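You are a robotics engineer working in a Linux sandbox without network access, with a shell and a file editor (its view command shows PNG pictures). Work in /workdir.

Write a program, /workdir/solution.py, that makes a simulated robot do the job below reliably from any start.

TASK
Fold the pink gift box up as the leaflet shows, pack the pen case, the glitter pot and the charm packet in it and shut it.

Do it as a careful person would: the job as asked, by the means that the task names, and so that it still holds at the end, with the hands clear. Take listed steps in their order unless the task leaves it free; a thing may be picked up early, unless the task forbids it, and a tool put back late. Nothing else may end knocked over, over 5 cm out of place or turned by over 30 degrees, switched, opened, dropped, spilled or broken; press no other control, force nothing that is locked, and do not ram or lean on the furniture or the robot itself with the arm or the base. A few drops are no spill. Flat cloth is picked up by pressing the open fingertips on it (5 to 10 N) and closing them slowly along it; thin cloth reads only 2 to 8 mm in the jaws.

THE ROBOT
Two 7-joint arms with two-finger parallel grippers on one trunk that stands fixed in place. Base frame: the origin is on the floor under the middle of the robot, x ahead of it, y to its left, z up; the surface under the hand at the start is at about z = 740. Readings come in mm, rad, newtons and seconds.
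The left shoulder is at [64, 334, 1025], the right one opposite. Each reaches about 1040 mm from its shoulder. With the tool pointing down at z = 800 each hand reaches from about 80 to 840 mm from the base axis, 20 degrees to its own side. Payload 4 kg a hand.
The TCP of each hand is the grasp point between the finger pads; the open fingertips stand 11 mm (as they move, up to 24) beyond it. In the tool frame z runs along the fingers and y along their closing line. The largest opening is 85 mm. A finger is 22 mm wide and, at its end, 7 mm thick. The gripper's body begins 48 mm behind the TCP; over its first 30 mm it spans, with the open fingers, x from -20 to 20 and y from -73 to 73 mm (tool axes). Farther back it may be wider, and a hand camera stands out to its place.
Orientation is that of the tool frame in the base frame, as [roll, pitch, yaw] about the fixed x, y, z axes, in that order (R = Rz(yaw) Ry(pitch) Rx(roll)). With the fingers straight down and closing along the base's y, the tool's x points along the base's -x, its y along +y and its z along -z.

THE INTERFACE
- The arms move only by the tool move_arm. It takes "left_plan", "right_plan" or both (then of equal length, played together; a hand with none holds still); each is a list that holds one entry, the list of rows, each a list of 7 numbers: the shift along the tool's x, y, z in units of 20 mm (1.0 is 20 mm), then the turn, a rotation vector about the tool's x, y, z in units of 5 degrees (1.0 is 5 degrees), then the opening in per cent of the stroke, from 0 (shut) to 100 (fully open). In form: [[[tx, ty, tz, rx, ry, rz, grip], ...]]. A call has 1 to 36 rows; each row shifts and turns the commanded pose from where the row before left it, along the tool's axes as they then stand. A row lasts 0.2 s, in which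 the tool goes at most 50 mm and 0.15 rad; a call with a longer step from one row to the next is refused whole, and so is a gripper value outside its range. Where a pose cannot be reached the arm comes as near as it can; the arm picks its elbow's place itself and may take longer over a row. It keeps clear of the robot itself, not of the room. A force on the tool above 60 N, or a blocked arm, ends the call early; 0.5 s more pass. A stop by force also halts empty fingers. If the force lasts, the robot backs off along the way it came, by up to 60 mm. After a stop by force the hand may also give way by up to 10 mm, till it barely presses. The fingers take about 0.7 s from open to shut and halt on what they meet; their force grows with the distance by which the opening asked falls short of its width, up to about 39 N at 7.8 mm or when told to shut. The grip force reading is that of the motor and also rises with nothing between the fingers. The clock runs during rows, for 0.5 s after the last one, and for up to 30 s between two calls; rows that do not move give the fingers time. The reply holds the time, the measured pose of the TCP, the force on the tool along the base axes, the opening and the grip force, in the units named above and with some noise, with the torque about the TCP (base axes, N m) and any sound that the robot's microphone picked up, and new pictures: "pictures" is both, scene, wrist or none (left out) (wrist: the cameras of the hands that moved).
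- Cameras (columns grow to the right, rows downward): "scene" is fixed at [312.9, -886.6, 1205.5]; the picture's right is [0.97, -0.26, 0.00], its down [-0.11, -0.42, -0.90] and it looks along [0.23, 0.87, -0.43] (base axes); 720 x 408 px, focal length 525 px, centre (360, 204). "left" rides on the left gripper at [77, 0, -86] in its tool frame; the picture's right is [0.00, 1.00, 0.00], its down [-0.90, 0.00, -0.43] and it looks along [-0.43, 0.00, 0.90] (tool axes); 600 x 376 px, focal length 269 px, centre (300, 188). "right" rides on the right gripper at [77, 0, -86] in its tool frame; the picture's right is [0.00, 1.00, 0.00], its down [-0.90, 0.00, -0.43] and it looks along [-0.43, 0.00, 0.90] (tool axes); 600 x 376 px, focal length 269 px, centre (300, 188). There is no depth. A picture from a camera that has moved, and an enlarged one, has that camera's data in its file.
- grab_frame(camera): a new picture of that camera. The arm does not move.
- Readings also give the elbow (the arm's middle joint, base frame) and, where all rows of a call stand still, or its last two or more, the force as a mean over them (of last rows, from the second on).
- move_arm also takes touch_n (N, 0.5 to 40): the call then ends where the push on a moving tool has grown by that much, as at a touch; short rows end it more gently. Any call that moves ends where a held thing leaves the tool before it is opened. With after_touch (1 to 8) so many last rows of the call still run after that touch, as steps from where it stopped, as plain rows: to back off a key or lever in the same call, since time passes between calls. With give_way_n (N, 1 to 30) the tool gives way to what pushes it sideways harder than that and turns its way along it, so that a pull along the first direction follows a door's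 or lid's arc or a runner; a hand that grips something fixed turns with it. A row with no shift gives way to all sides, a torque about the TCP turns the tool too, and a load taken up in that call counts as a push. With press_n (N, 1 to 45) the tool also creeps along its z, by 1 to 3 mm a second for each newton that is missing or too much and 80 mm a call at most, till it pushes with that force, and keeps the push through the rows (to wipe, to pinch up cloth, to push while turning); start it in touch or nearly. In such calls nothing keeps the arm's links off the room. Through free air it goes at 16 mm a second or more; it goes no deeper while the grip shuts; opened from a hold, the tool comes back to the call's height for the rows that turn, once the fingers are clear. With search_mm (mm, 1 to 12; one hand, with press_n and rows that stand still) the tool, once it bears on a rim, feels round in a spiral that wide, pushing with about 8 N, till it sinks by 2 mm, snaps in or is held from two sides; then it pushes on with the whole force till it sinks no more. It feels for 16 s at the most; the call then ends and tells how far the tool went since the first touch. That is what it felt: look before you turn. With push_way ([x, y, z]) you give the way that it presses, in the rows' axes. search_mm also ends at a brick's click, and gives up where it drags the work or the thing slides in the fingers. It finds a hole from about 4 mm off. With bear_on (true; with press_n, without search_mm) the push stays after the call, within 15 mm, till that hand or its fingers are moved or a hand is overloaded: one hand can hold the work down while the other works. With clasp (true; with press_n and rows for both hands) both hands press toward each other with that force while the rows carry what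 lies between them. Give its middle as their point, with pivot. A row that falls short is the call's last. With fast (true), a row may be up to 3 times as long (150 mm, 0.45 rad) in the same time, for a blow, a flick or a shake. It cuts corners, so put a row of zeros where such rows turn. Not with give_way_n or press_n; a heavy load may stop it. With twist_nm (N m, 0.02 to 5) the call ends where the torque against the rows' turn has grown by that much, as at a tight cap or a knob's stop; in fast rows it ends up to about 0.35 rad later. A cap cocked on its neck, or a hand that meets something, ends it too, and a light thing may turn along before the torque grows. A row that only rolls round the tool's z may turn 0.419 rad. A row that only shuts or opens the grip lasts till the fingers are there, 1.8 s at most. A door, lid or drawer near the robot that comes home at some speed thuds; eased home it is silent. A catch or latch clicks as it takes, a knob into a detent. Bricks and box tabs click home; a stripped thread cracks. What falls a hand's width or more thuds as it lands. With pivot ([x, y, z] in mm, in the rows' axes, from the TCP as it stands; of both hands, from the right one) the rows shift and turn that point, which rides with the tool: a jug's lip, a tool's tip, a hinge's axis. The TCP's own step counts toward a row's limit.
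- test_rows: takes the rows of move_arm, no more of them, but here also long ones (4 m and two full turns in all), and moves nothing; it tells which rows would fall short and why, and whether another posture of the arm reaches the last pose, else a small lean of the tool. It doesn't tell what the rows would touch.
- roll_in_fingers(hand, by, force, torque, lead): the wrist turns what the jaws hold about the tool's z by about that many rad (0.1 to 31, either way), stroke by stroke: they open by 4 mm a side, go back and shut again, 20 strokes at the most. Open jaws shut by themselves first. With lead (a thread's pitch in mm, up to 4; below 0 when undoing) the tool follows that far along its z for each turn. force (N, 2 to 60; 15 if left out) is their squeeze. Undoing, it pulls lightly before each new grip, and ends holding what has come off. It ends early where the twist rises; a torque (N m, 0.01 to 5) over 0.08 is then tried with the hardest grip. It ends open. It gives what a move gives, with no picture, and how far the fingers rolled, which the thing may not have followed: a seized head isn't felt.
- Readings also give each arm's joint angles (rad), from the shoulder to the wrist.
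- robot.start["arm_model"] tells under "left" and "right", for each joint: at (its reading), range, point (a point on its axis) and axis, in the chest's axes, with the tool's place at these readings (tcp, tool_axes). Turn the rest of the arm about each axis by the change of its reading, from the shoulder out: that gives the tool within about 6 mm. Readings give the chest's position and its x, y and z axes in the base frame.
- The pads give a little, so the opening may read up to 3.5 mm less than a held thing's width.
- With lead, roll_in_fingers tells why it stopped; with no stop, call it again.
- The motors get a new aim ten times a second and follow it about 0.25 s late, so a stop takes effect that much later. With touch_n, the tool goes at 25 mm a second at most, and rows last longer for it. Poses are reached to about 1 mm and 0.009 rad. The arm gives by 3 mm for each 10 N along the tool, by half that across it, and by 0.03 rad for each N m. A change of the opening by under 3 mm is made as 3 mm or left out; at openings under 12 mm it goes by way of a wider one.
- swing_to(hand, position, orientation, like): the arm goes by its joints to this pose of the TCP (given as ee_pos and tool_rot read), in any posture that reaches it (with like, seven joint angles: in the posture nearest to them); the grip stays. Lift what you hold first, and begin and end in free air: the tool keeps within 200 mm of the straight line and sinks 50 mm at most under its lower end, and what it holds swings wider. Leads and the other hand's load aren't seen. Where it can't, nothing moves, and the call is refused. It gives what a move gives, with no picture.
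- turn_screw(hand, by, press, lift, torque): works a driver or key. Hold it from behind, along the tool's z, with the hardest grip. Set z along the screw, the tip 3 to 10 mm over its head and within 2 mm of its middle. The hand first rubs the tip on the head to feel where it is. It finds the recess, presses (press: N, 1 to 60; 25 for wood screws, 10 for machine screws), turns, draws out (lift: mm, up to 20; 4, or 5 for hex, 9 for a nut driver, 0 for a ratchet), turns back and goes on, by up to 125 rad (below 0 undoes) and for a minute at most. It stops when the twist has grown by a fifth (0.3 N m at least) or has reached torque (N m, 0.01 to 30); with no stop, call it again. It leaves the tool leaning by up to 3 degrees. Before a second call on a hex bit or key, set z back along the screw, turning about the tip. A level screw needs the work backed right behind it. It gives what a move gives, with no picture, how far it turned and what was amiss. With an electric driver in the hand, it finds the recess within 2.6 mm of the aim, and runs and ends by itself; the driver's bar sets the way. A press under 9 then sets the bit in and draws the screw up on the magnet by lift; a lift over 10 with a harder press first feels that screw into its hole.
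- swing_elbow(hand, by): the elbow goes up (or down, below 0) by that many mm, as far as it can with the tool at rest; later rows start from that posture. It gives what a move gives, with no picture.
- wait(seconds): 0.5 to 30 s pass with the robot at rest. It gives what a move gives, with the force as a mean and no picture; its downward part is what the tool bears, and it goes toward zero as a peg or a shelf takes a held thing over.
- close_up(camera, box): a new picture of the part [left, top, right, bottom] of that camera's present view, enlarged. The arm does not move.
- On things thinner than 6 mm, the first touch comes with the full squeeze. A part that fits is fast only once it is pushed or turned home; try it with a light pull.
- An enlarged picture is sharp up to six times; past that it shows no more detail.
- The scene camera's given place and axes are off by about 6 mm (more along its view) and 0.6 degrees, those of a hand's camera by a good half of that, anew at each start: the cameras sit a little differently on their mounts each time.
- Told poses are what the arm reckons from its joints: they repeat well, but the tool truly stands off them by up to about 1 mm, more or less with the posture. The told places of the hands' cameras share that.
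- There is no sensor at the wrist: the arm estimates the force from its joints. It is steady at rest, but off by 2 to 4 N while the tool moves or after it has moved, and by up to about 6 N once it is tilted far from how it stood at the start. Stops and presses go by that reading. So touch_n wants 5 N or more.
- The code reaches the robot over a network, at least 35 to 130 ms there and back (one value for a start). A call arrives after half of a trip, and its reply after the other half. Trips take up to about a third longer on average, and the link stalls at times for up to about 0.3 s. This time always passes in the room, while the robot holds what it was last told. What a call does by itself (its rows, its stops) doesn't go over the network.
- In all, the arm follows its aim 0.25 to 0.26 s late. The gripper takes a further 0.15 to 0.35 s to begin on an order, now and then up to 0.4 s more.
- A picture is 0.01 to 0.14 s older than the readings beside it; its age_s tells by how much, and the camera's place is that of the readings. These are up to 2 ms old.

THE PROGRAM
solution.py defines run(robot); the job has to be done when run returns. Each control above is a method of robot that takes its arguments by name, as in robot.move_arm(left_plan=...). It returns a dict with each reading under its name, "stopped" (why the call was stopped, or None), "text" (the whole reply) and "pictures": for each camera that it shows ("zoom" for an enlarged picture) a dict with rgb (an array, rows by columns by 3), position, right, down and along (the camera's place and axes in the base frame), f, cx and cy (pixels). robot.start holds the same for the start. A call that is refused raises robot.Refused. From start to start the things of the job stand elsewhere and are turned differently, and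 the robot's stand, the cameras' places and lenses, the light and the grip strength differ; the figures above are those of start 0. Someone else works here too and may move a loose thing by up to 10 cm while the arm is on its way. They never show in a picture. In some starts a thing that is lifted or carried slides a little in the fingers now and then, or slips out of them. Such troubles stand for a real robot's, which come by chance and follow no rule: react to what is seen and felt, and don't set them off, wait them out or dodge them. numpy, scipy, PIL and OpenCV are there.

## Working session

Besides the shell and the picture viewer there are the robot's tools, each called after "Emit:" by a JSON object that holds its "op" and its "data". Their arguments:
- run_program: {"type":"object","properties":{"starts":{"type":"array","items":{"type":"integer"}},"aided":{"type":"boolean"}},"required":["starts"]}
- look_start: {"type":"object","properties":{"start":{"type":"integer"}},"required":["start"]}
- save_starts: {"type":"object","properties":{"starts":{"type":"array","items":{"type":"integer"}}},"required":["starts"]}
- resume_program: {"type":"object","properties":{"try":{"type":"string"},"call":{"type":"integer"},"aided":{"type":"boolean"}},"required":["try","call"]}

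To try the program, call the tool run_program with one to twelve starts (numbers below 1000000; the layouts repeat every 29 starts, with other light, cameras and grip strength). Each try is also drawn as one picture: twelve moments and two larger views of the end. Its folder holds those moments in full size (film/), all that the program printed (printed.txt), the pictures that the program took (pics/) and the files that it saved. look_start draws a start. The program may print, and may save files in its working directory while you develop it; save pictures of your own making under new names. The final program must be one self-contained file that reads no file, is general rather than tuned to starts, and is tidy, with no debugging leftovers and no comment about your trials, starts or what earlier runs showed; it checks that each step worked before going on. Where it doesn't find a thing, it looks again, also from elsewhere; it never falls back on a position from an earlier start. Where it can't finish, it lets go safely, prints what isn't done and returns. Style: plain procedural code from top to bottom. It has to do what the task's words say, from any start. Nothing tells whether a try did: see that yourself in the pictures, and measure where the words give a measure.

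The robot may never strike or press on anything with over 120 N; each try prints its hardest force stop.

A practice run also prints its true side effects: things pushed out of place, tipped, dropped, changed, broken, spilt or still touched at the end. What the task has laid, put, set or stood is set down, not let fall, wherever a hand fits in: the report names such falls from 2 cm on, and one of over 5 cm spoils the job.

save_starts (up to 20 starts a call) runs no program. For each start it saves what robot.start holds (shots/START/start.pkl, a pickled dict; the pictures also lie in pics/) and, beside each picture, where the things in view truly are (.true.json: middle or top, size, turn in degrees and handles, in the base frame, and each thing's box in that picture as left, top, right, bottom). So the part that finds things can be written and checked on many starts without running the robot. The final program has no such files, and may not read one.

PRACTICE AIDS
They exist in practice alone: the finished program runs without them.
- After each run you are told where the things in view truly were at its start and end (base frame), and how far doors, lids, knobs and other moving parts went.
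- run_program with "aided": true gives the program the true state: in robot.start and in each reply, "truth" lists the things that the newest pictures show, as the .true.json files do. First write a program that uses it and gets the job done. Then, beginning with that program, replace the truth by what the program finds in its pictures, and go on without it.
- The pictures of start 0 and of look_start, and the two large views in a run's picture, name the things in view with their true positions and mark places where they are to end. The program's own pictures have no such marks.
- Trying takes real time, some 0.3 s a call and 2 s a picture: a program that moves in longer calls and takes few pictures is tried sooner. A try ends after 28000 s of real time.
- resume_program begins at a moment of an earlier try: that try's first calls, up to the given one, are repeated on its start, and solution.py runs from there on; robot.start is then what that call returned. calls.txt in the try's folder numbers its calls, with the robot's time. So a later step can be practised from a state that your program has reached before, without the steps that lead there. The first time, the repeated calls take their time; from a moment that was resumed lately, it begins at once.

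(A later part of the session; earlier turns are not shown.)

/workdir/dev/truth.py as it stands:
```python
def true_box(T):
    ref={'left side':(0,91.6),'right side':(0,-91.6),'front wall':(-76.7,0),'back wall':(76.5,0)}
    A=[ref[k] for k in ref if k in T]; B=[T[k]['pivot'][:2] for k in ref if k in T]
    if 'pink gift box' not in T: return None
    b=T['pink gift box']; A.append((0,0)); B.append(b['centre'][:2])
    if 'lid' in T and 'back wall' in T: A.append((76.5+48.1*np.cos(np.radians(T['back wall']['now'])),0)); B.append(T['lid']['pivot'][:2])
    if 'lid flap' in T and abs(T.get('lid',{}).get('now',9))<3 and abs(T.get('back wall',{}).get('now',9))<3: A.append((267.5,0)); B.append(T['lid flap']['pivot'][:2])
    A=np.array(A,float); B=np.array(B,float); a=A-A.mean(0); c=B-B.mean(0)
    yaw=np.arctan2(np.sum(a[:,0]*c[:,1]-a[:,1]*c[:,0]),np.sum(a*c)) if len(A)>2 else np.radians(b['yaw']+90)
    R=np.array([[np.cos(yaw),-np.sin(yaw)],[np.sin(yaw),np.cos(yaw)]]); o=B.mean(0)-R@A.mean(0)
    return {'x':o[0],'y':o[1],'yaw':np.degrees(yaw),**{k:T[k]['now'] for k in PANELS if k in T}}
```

```bash
cd /workdir && wc -l src/*.py dev/*.py && cat dev/mk.sh
```

```text
  121 src/p1.py
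  244 src/p2.py
  191 src/p3.py
  487 src/p4.py
   46 src/p5.py
   25 dev/col.py
   48 dev/dry.py
   32 dev/e1.py
   25 dev/e10.py
   21 dev/e11.py
   18 dev/e12.py
   14 dev/e13.py
   26 dev/e14.py
   17 dev/e15.py
   10 dev/e16.py
   22 dev/e17.py
   28 dev/e18.py
   25 dev/e2.py
   11 dev/e3.py
   16 dev/e4.py
   23 dev/e5.py
   16 dev/e6.py
   21 dev/e7.py
   13 dev/e8.py
   12 dev/e9.py
   58 dev/hooks.py
   71 dev/lib0.py
  105 dev/lib1.py
   81 dev/lib2.py
   11 dev/mont.py
   30 dev/off.py
   16 dev/rect.py
   17 dev/reg.py
   10 dev/t.py
   12 dev/top.py
   11 dev/truth.py
 1934 total
cd /workdir; cat src/p[1-9].py > final.py
if [ "$1" = final ]; then cp final.py solution.py; else cat final.py dev/truth.py dev/hooks.py $@ > solution.py; fi
python3 -c "import ast;ast.parse(open('solution.py').read())"
```

```bash
cd /workdir && cat src/p1.py src/p2.py
```

```text
"""Fold the pink gift box, pack the pen case, the glitter pot and the charm packet, and shut it.

Lengths are in mm and angles in degrees. The box frame lies on the table under the middle of the
box's base, with u toward the lid, v to the left and z up. A hand is named by its side, +1 or -1.
A pose is the TCP's position, the tool's axes and the opening of the fingers.
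"""
import cv2
import numpy as np
from scipy.optimize import least_squares
from scipy.spatial.transform import Rotation

LEFT, RIGHT = 1, -1
BOTH = (LEFT, RIGHT)
NAME = {LEFT: "left", RIGHT: "right"}
U, V, Z = np.eye(3)
TABLE = 740.0
CARD = 2.8
STROKE = 85.0

robot = None
reading = {}                                    # the robot's latest reply
aim = {}                                        # each hand's commanded pose
mount = {hand: np.zeros(6) for hand in BOTH}    # how far each hand camera sits off its told place
box = {"x": 480.0, "y": 0.0, "yaw": 0.0}        # the box's place and the angle of each crease
items = {}                                      # the place of each thing to be packed


class Trouble(Exception):
    """A step did not work."""


# ---------------------------------------------------------------- geometry

def sin(angle):
    return np.sin(np.radians(angle))


def cos(angle):
    return np.cos(np.radians(angle))


def unit(vector):
    return vector / np.linalg.norm(vector)


def turn(axis, angle):
    return Rotation.from_rotvec(np.radians(angle) * axis).as_matrix()


def heading(angle):
    return cos(angle) * U + sin(angle) * V


def place(thing, points):
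    """Points given in a thing's own frame, in the base frame."""
    origin = [thing["x"], thing["y"], TABLE + thing.get("z", 0.0)]
    return np.asarray(points, float) @ turn(Z, thing["yaw"]).T + origin


def local(thing, points):
    """Points given in the base frame, in a thing's own frame."""
    return (np.asarray(points, float) - place(thing, [0, 0, 0])) @ turn(Z, thing["yaw"])


def strip(start, end, half_width):
    return [(start, -half_width), (end, -half_width), (end, half_width), (start, half_width)]


def prism(outline, height):
    return np.array([(u, v, z) for z in (0.0, height) for u, v in outline])


def cut_panels():
    """Each panel of the blank: its parent, a point of its crease, the way it extends, its outline."""
    panels = {
        "base": (None, (0, 0), U, strip(-76.7, 76.5, 91.6)),
        "front wall": ("base", (-76.7, 0), -U, strip(-76.7, -124.6, 93.0)),
        "wall top": ("front wall", (-124.6, 0), -U, strip(-124.6, -131.5, 89.0)),
        "inner wall": ("wall top", (-131.5, 0), -U, strip(-131.5, -177.0, 86.0)),
        "back wall": ("base", (76.5, 0), U, strip(76.5, 124.6, 91.5)),
        "lid": ("back wall", (124.6, 0), U, strip(124.6, 267.5, 87.5)),
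        "lid flap": ("lid", (267.5, 0), U, [(267.5, -82), (307, -70.5), (307, 70.5), (267.5, 82)]),
    }
    side = [(-73.2, 91.6), (73.2, 91.6), (73.2, 139.6), (-73.2, 139.6)]
    front_ear = [(-73.2, 94), (-132.5, 94), (-132.5, 127), (-113, 137.5), (-73.2, 137.5)]
    back_ear = [(73.2, 95.5), (127.5, 95.5), (127.5, 127.5), (107.5, 137.5), (73.2, 137.5)]
    wing = [(130, 86.7), (137, 102), (147, 111), (175, 127), (245, 127), (260, 86.7)]
    for s, name in NAME.items():
        mirror = np.array([1, s])
        panels[f"{name} side"] = ("base", (0, s * 91.6), s * V, side * mirror)
        panels[f"{name} front ear"] = (f"{name} side", (-73.2, 0), -U, front_ear * mirror)
        panels[f"{name} back ear"] = (f"{name} side", (73.2, 0), U, back_ear * mirror)
        panels[f"{name} lid wing"] = ("lid", (0, s * 86.7), s * V, wing * mirror)
    return panels


PANELS = cut_panels()

# Each thing to be packed: its colour, and its corners with the width to be gripped along v.
ITEMS = {
    "pen case": ("teal", prism(strip(-77.5, 77.5, 15), 19)),
    "glitter pot": ("purple", prism([(22 * cos(a), 22 * sin(a)) for a in range(0, 360, 30)], 21)),
    "charm packet": ("yellow", prism(strip(-25, 25, 25), 19)),
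}

# Where each is to lie in the box, as (u, v).
SPOTS = {"pen case": (38, 0), "glitter pot": (-22, 37), "charm packet": (-22, -31)}


def box_solids(state):
    """The corners of each panel in the box frame, with the creases at the state's angles."""
    frames, solids = {None: (np.eye(3), np.zeros(3))}, []
    for name, (parent, crease_point, way, outline) in PANELS.items():
        axes, shift = frames[parent]
        pivot = np.array([*crease_point, CARD / 2])
        bend = turn(np.cross(way, Z), state.get(name, 0.0))
        frames[name] = (axes @ bend, shift + axes @ (pivot - bend @ pivot))
        solids.append(prism(outline, CARD) @ frames[name][0].T + frames[name][1])
    return solids


# ---------------------------------------------------------------- seeing

def make_view(picture, hand=None):
    """A picture's camera data, and which of its pixels have which of the job's colours.

    Its "evidence" is positive on the thing sought, at first the box, and negative on the ground."""
    red, green, blue = cv2.split(cv2.GaussianBlur(picture["rgb"].astype(np.float32), (0, 0), 0.7))
    r = (red - green) / (red + green + 20)
    b = (blue - green) / (blue + green + 20)
    lit = (np.maximum(red, green) > 60) | (np.abs(r) > 0.05)
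    table = lit & (r > -0.15) & (r < -0.005) & (b > -0.17) & (b < 0.03)
    pink = lit & (r > 0.015) & (b > -0.03 - 0.3 * r) & (b < 0.6 * r + 0.02)
    return {
        "hand": hand,
        "mount": mount.get(hand, np.zeros(6)),
        "position": np.array(picture["position"]),
        "axes": np.array([picture["right"], picture["down"], picture["along"]]),
        "f": picture["f"],
        "centre": np.array([picture["cx"], picture["cy"]]) - 0.5,
        "lit": lit,
        "table": table,
        "pink": pink,
        "evidence": pink.astype(np.float32) - table,
        "teal": (r < -0.15) & (b > -0.12),
        "purple": (r > 0.015) & (b > np.where(lit, 0.05, 0.2)) & (b > 0.9 * r),
        "yellow": lit & (r > -0.005) & (b < -0.04 - 0.6 * r),
    }


def project(view, points):
    axes = Rotation.from_rotvec(view["mount"][3:], degrees=True).as_matrix() @ view["axes"]
    seen = (points - view["position"]) @ axes.T - view["mount"][:3]
    return view["centre"] + view["f"] * seen[..., :2] / np.maximum(seen[..., 2:], 20.0)


def sample(image, pixels):
    """The image's values at rows of pixel positions; zero outside it."""
    return cv2.remap(image.astype(np.float32), np.float32(pixels), None, cv2.INTER_LINEAR)


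def silhouette(view, solids):
    mask = np.zeros(view["pink"].shape, np.uint8)
    for solid in solids:
        hull = cv2.convexHull(np.int32(np.round(16 * project(view, solid))))
        cv2.fillConvexPoly(mask, hull, 1, shift=4)
    return mask


def outline_points(view, solids):
    """Points along the solids' joint outline, as blends of their corners, and the outward normals."""
    corners = project(view, np.vstack(solids))
    blends, normals, first = [], [], 0
    for solid in solids:
        own = corners[first:first + len(solid)]
        hull = first + cv2.convexHull(np.float32(own), returnPoints=False).ravel()
        for i, j in zip(hull, np.roll(hull, -1)):
            edge = corners[j] - corners[i]
            count = min(int(np.linalg.norm(edge) / 3 + 0.5), 100)
            for share in (np.arange(count) + 0.5) / max(count, 1):
                blend = np.zeros(len(corners))
                blend[[i, j]] = 1 - share, share
                blends.append(blend)
                normals.append(unit(np.array([edge[1], -edge[0]])))
        first += len(solid)
    blends, normals = np.reshape(blends, (-1, len(corners))), np.reshape(normals, (-1, 2))
    if len(blends):
        beside = [blends @ corners + offset * normals for offset in (2.5, 5, 8)]
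        free = sample(1 - silhouette(view, solids), beside).min(axis=0) > 0.9
        blends, normals = blends[free], normals[free]
    return blends, normals


def match_edges(view, solids, reach):
    """Seek the picture's edge within `reach` pixels of each outline point.

    Gives the points that found one, their normals, the edges' places along those normals, and
    how many points the picture bears out and contradicts where they lie now."""
    blends, normals = outline_points(view, solids)
    if not len(blends):
        return blends, normals, np.zeros(0), 0, 0
    pixels = blends @ project(view, np.vstack(solids))
    offsets = np.arange(-reach - 3, reach + 3.1, 0.5)
    profile = sample(view["evidence"], pixels[:, None] + offsets[:, None] * normals[:, None])
    sums = np.cumsum(profile, axis=1)
    inside = (sums[:, 5:-7] + profile[:, :-12] - sums[:, :-12]) / 6
    outside = (sums[:, 12:] - sums[:, 6:-6]) / 6
    offsets = offsets[6:-6]
    strength = np.where((inside > 0.2) & (outside < -0.5), inside - outside - 0.02 * np.abs(offsets), -9)
    found = strength.max(axis=1) > -9
    targets = (pixels * normals).sum(axis=1) + offsets[strength.argmax(axis=1)]
    middle = profile.shape[1] // 2
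    within, beyond = profile[:, middle - 5], profile[:, middle + 5]
    agreed, denied = np.sum((within > 0.2) & (beyond < -0.5)), np.sum((within < -0.5) | (beyond > 0.6))
    return blends[found], normals[found], targets[found], agreed, denied


def fit(state, spreads, shape, views, calibrate=False):
    """Adjust the state's entries named in `spreads` till the shape's outline lies on the pictures'.

    With `calibrate`, the hand cameras' mounts are adjusted as well. Gives the new state, the
    views, and each view's counts of outline points borne out and contradicted."""
    def unpack(x):
        trial = {**state, **{key: state[key] + spreads[key] * x[i] for i, key in enumerate(spreads)}}
        mounts = dict(zip(BOTH, x[len(spreads):].reshape(-1, 6) * [3.0, 3.0, 6.0, 0.4, 0.4, 0.4]))
        seen = [{**view, "mount": mounts.get(view["hand"], view["mount"])} for view in views]
        return trial, seen, [place(trial, solid) for solid in shape(trial)]

    def misfit(x):
        _, seen, solids = unpack(x)
        corners = np.vstack(solids)
        gaps = [((blends @ project(view, corners)) * normals).sum(axis=1) - targets
                for view, (blends, normals, targets, _, _) in zip(seen, matches)]
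        return np.concatenate([0.6 * np.arcsinh(np.concatenate(gaps) / 0.7), x])

    x = np.zeros(len(spreads) + 12 * calibrate)
    for reach in (14, 8, 4, 3):
        _, seen, solids = unpack(x)
        matches = [match_edges(view, solids, reach) for view in seen]
        x = least_squares(misfit, x, max_nfev=12).x
    return *unpack(x)[:2], np.array([match[3:] for match in matches])


def scan(state, layers, reach, pitch, turns):
    """The place, on a grid around the state's, at which the layers' points gather the most evidence.

    A layer is a view, a map of it and points in the thing's own frame."""
    steps = np.arange(-reach, reach + 1, pitch)
    shifts = np.array([[(dx, dy, 0.0)] for dx in steps for dy in steps])
    best, best_score = state, -np.inf
    for yaw in state["yaw"] + np.array(turns, float):
        scores = sum(sample(image, project(view, place({**state, "yaw": yaw}, points) + shifts)).mean(axis=1)
                     for view, image, points in layers)
        if scores.max() > best_score:
            dx, dy, _ = shifts[scores.argmax(), 0]
            best, best_score = {**state, "x": state["x"] + dx, "y": state["y"] + dy, "yaw": yaw}, scores.max()
    return best


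def scan_box(views, reach, turns):
    points = np.vstack([mix * solid[:len(solid) // 2] + (1 - mix) * solid.mean(axis=0)
                        for solid in box_solids(box) for mix in (0.4, 0.85)])
    box.update(scan(box, [(view, view["evidence"], points) for view in views], reach, 10, turns))


def scan_crease(views, name, angles):
    """Set the crease to that one of the angles at which the box covers the pictures' pink best."""
    scores = []
    for angle in angles:
        solids = [place(box, solid) for solid in box_solids({**box, name: angle})]
        cover = sum(np.sum(silhouette(view, solids) * view["evidence"]) for view in views)
        scores.append(cover - 0.5 * abs(angle - box.get(name, 0.0)))
    box[name] = float(angles[np.argmax(scores)])


def fit_box(views, calibrate=False):
    """Refine the box's place and its bent creases; tells whether the pictures bear the result out."""
    spreads = {"x": 20.0, "y": 20.0, "yaw": 10.0, **{name: 3.0 for name in PANELS if box.get(name)}}
    state, views, counts = fit(box, spreads, box_solids, views, calibrate)
    agreed, denied = counts.T
    if agreed.sum() < 50 or np.any(denied > 0.25 * agreed + 10):
        return False
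    box.update(state)
    for view in views:
        mount[view["hand"]][:] = view["mount"]
    return True


def item_view(view, colour):
    """The view with evidence for a small thing, which may lie on the table or in the box.

    Labels and glare leave parts of such a thing without its colour, so those count a little."""
    covered = silhouette(view, [place(box, solid) for solid in box_solids(box)])
    margin = np.ones((9, 9))
    ground = view["pink"] & (cv2.dilate(covered, margin) > 0) | view["table"] & (cv2.erode(covered, margin) == 0)
    evidence = np.select([view[colour], ground, ~view["lit"]], [1.0, -1.0, -0.55], 0.4)
    rival = np.any([view[other] for other, _ in ITEMS.values() if other != colour], axis=0)
    return {**view, "ground": ground, "rival": rival, "evidence": evidence.astype(np.float32)}


def item_likeness(name, state, views):
    """How well the pictures show a thing of the item's colour and size lying free here; 0 if they don't."""
    colour, corners = ITEMS[name]
    counts = np.zeros(8)
    for view in views:
        inside, near, far = (silhouette(view, [place(state, corners + np.sign(corners) * [grown, grown, 0])]) > 0
                             for grown in (0, 5, 16))
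        around = far & ~near
        counts += [np.sum(inside & mask) for mask in (True, view[colour], view["rival"], view["evidence"] > 0)] \
            + [np.sum(around & mask) for mask in (True, view[colour], view["ground"], view["evidence"] < 0)]
    area, coloured, rival, filled, border, spilt, ground, free = counts
    if coloured > max(0.05 * area, rival, 6 * spilt) and filled > 0.55 * area and min(free, 2 * ground) > 0.65 * border:
        return filled / area + ground / border - 3 * spilt / coloured
    return 0.0


def patches(view, colour, largest):
    """The area and the place on the table of each patch of that colour, up to the largest area."""
    _, _, stats, centres = cv2.connectedComponentsWithStats(view[colour].astype(np.uint8))
    rays = np.c_[(centres - view["centre"]) / view["f"], np.ones(len(centres))] @ view["axes"]
    depths = (TABLE + 15 - view["position"][2]) / np.minimum(rays[:, 2], -0.05)
    areas = stats[:, cv2.CC_STAT_AREA] * (depths / view["f"]) ** 2 / np.maximum(-rays[:, 2], 0.05)
    places = view["position"] + depths[:, None] * rays
    return [(area, x, y) for area, (x, y, _) in zip(areas[1:], places[1:]) if 60 < area < largest]


def spot_item(name, near, reach, views):
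    """The item's place within `reach` of a given one, or None if the pictures don't show it."""
    colour, corners = ITEMS[name]
    length, width, height = corners.max(axis=0)
    is_round = len(corners) > 8
    rim = np.array([heading(angle) for angle in range(0, 360, 15)])
    if not is_round:
        rim /= np.abs(rim).max(axis=1, keepdims=True)
    inside = np.vstack([rim * [length - inset, width - inset, 0] + height * Z for inset in (2.5, 9)])
    around = rim * [length + 9, width + 9, 0] + height / 2 * Z
    views = [item_view(view, colour) for view in views]
    layers = [(view, view["evidence"] - 1.4 * view["rival"], inside) for view in views]
    layers += [(view, view["ground"], around) for view in views]
    turns = [0] if is_round else range(-90, 90, 5) if length > width else range(-45, 45, 9)
    spreads = {"x": 10.0, "y": 10.0} if is_round else {"x": 10.0, "y": 10.0, "yaw": 8.0}
    candidates = [(area, x, y) for view in views for area, x, y in patches(view, colour, 12 * length * width)
                  if np.hypot(x - near["x"], y - near["y"]) < reach]
    best, best_likeness = None, 0.0
    for _, x, y in sorted(candidates, reverse=True)[:8]:
        state = scan({**near, "x": x, "y": y}, layers, length, 4, turns)
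        state = fit(state, spreads, lambda _: [corners], views)[0]
        likeness = item_likeness(name, state, views)
        if likeness > best_likeness:
            best, best_likeness = state, likeness
    return best


def table_edge(views):
    """The x of the table's front edge before the box."""
    ahead = box["x"] - np.arange(100.0, 400.0, 2.0)
    lanes = np.array([[(x, box["y"] + dy, TABLE) for x in ahead] for dy in range(-200, 201, 20)])
    green = np.max([sample(view["table"], project(view, lanes)) for view in views], axis=0) > 0.5
    green = cv2.erode(green.astype(np.uint8), np.ones((1, 5)))
    ends = [ahead[np.flatnonzero(lane)[-1]] - 4 for lane in green if lane.any()]
    if len(ends) < 5:
        raise Trouble("the table's edge is not to be seen")
    return np.median(ends)
```

```bash
cd /workdir && cat src/p3.py
```

```text
# ---------------------------------------------------------------- moving

def tool(camera, way=U, lean=0.0):
    """Tool axes with the fingers down, the camera toward one side and the wrist leaning toward `way`."""
    z = -cos(lean) * Z - sin(lean) * unit(way)
    x = unit(camera - z * (camera @ z))
    return turn(Z, box["yaw"]) @ np.column_stack([x, np.cross(z, x), z])


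def outward(hand, lean=0.0):
    """Tool axes with the camera and the wrist on the hand's own side, clear of the other hand."""
    return tool(hand * V, hand * V, lean)


def tip(point, axes, x=0.0, y=0.0, width=0.0):
    """The pose that brings the place (x, y) of the fingers' end to a point of the box frame."""
    beyond = np.sqrt(57 ** 2 - (width / 2 - 6) ** 2) - 32.7
    return place(box, point) - axes @ [x, y, beyond], axes, width


def against(point, way, axes):
    """The pose in which the shut fingertips, going along `way`, have just reached the point."""
    along = np.abs(turn(Z, box["yaw"]) @ way @ axes)
    return tip(np.asarray(point) - way * (11 * along[0] + 7 * along[1]), axes)


def shifted(hand, shift=(0, 0, 0), width=None):
    """The hand's commanded pose, shifted along the box frame's axes."""
    position, axes, opening = aim[hand]
    return position + turn(Z, box["yaw"]) @ shift, axes, opening if width is None else width


def measured(hand):
    axes = Rotation.from_euler("xyz", reading[f"{NAME[hand]}_tool_rot"]).as_matrix()
    return np.array(reading[f"{NAME[hand]}_ee_pos"]), axes, aim[hand][2] if hand in aim else STROKE


def force(hand):
    """The force on the tool along the box frame's axes."""
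    return np.array(reading[f"{NAME[hand]}_contact_force"]) @ turn(Z, box["yaw"])


def opening(hand):
    return reading[f"{NAME[hand]}_gripper_width"]


def note(reply):
    clicks = reading.get("clicks", 0) + reply["text"].count("click")
    reading.update(reply, clicks=clicks)


def rows_to(hand, poses, step):
    """The rows that take the hand through the poses in straight lines."""
    rows = []
    for goal, goal_axes, width in poses:
        position, axes, _ = aim[hand]
        twist = Rotation.from_matrix(axes.T @ goal_axes).as_rotvec(degrees=True)
        count = int(np.ceil(max(np.linalg.norm(goal - position) / step, np.linalg.norm(twist) / 8, 1)))
        for _ in range(count):
            shift = axes.T @ (goal - position) / count
            rows.append([*(shift / 20).tolist(), *(twist / count / 5).tolist(), float(100 * width / STROKE)])
            axes = axes @ Rotation.from_rotvec(twist / count, degrees=True).as_matrix()
        aim[hand] = (goal, goal_axes, width)
    return rows


def move_hands(paths, step=40, still=0, **options):
    """Take each hand through its poses, at most `step` a row, and rest for `still` rows."""
    plans = {hand: rows_to(hand, poses, step) for hand, poses in paths.items()}
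    length = max(len(rows) for rows in plans.values()) + still
    for rows in plans.values():
        rows += [[0.0] * 6 + rows[-1][6:]] * (length - len(rows))
    for first in range(0, length, 36):
        parts = {f"{NAME[hand]}_plan": [rows[first:first + 36]] for hand, rows in plans.items()}
        note(robot.move_arm(**parts, pictures="none", **options))
        if reading["stopped"] or "out of reach" in reading["text"]:
            aim.update({hand: measured(hand) for hand in plans})
            raise Trouble(f"a move ended early: {reading['stopped'] or 'out of reach'}")


def move(hand, poses, **options):
    move_hands({hand: poses}, **options)


def wait(seconds):
    note(robot.wait(seconds=seconds))


def arm_tool(hand, joints):
    """The TCP's position and the tool's axes at these joint angles."""
    model = robot.start["arm_model"][NAME[hand]]
    position, axes = np.array(model["tcp"]), np.array(model["tool_axes"]).T
    bends = Rotation.from_rotvec(np.array(model["axis"]) * (joints - model["at"])[:, None]).as_matrix()
    for bend, point in zip(bends[::-1], model["point"][::-1]):
        position, axes = point + bend @ (position - point), bend @ axes
    chest = np.array(robot.start["chest axes"]).T
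    return robot.start["chest position"] + chest @ position, chest @ axes


def posture(hand, pose):
    """Joint angles for the pose, elbow up and away from the limits, and how badly they serve."""
    low, high = np.array(robot.start["arm_model"][NAME[hand]]["range"]).T

    def misfit(joints):
        position, axes = arm_tool(hand, joints)
        twist = Rotation.from_matrix(axes @ pose[1].T).as_rotvec()
        strain = ((2 * joints - low - high) / (high - low)) ** 6
        return np.r_[(position - pose[0]) / 10, 30 * twist, 0.3 * joints[2], 0.3 * strain]

    best = min((least_squares(misfit, [0.6, 0.4, 0, 1.5, 0, 1.2, roll], bounds=(low, high), max_nfev=40)
                for roll in (-2, 2)), key=lambda result: result.cost)
    return best.x, best.cost


def rise(hand, height=130):
    """Draw the hand straight up till its fingertips are that high over the table."""
    lift = TABLE + height + 24 - aim[hand][0][2]
    if lift > 5:
        move(hand, [shifted(hand, lift * Z)])


def travel(hand, pose):
    """Swing the hand through free air to a pose high over the table."""
    rise(hand)
    if abs(pose[2] - aim[hand][2]) > 1:
        move(hand, [shifted(hand, width=pose[2])])
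    try:
        note(robot.swing_to(hand=NAME[hand], position=pose[0].tolist(), like=posture(hand, pose)[0].tolist(),
                            orientation=Rotation.from_matrix(pose[1]).as_euler("xyz").tolist()))
    except robot.Refused as refusal:
        raise Trouble(f"the {NAME[hand]} arm has no way there: {refusal}")
    aim[hand] = pose
    if reading["stopped"]:
        aim[hand] = measured(hand)
        raise Trouble(f"a swing ended early: {reading['stopped']}")


def take_views(hands):
    return [make_view(robot.grab_frame(camera=NAME[hand])["pictures"][NAME[hand]], hand) for hand in hands]


def go_to_look(hands, u):
    """Bring the hands high over their own sides of the box, their cameras on the place u along it."""
    square = turn(Z, -box["yaw"])
    for hand in hands:
        rise(hand)
    for hand in sorted(hands, key=lambda hand: hand * (aim[hand][0][1] - box["y"])):
        travel(hand, tip(u * U + square @ [0, hand * 110, 260], square @ outward(hand, 15)))


def look(hands, u, loose=None):
    """Find the box's place and creases anew; `loose` gives angles to try for creases just worked on.

    Tells how far the box lies from where it was thought to be."""
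    before = dict(box)
    for further in (0, -70, 70):
        go_to_look(hands, u + further)
        views = take_views(hands)
        for moved in (False, True):
            if moved:
                scan_box(views, 120, range(-40, 41, 4))
            for name, angles in (loose or {}).items():
                scan_crease(views, name, angles)
            if fit_box(views):
                return np.linalg.norm(local(before, place(box, [100, 0, 0])) - [100, 0, 0])
        box.clear()
        box.update(before)
    raise Trouble("the box is not to be made out")


def hold(hand, point, axes, push, u):
    """Press the shut fingertips on a point of the box with that force, then look with the other hand."""
    point = np.array(point, float)
    travel(hand, against(point * [1, 1, 0] + 130 * Z, -Z, axes))
    move(hand, [against(point + 6 * Z, -Z, axes)], still=2, touch_n=10)
    rest = force(hand)
    move(hand, [against(point - 9 * Z, -Z, axes)], step=3, still=2)
    for share in (0.7, 1.0, 1.0):
        correction = 0.5 * (force(hand) - rest - share * push * Z)
        move(hand, [shifted(hand, np.clip(correction, -10, 10))], step=4, still=2)
    if look([-hand], u) > 15:
        raise Trouble("the box has been moved")


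def let_go(hand):
    """Take a holding hand's force off along the way it was put on, and lift the hand."""
    position, axes, width = aim[hand]
    move(hand, [(measured(hand)[0] + 6 * Z, axes, width)], step=8)
    rise(hand)
```

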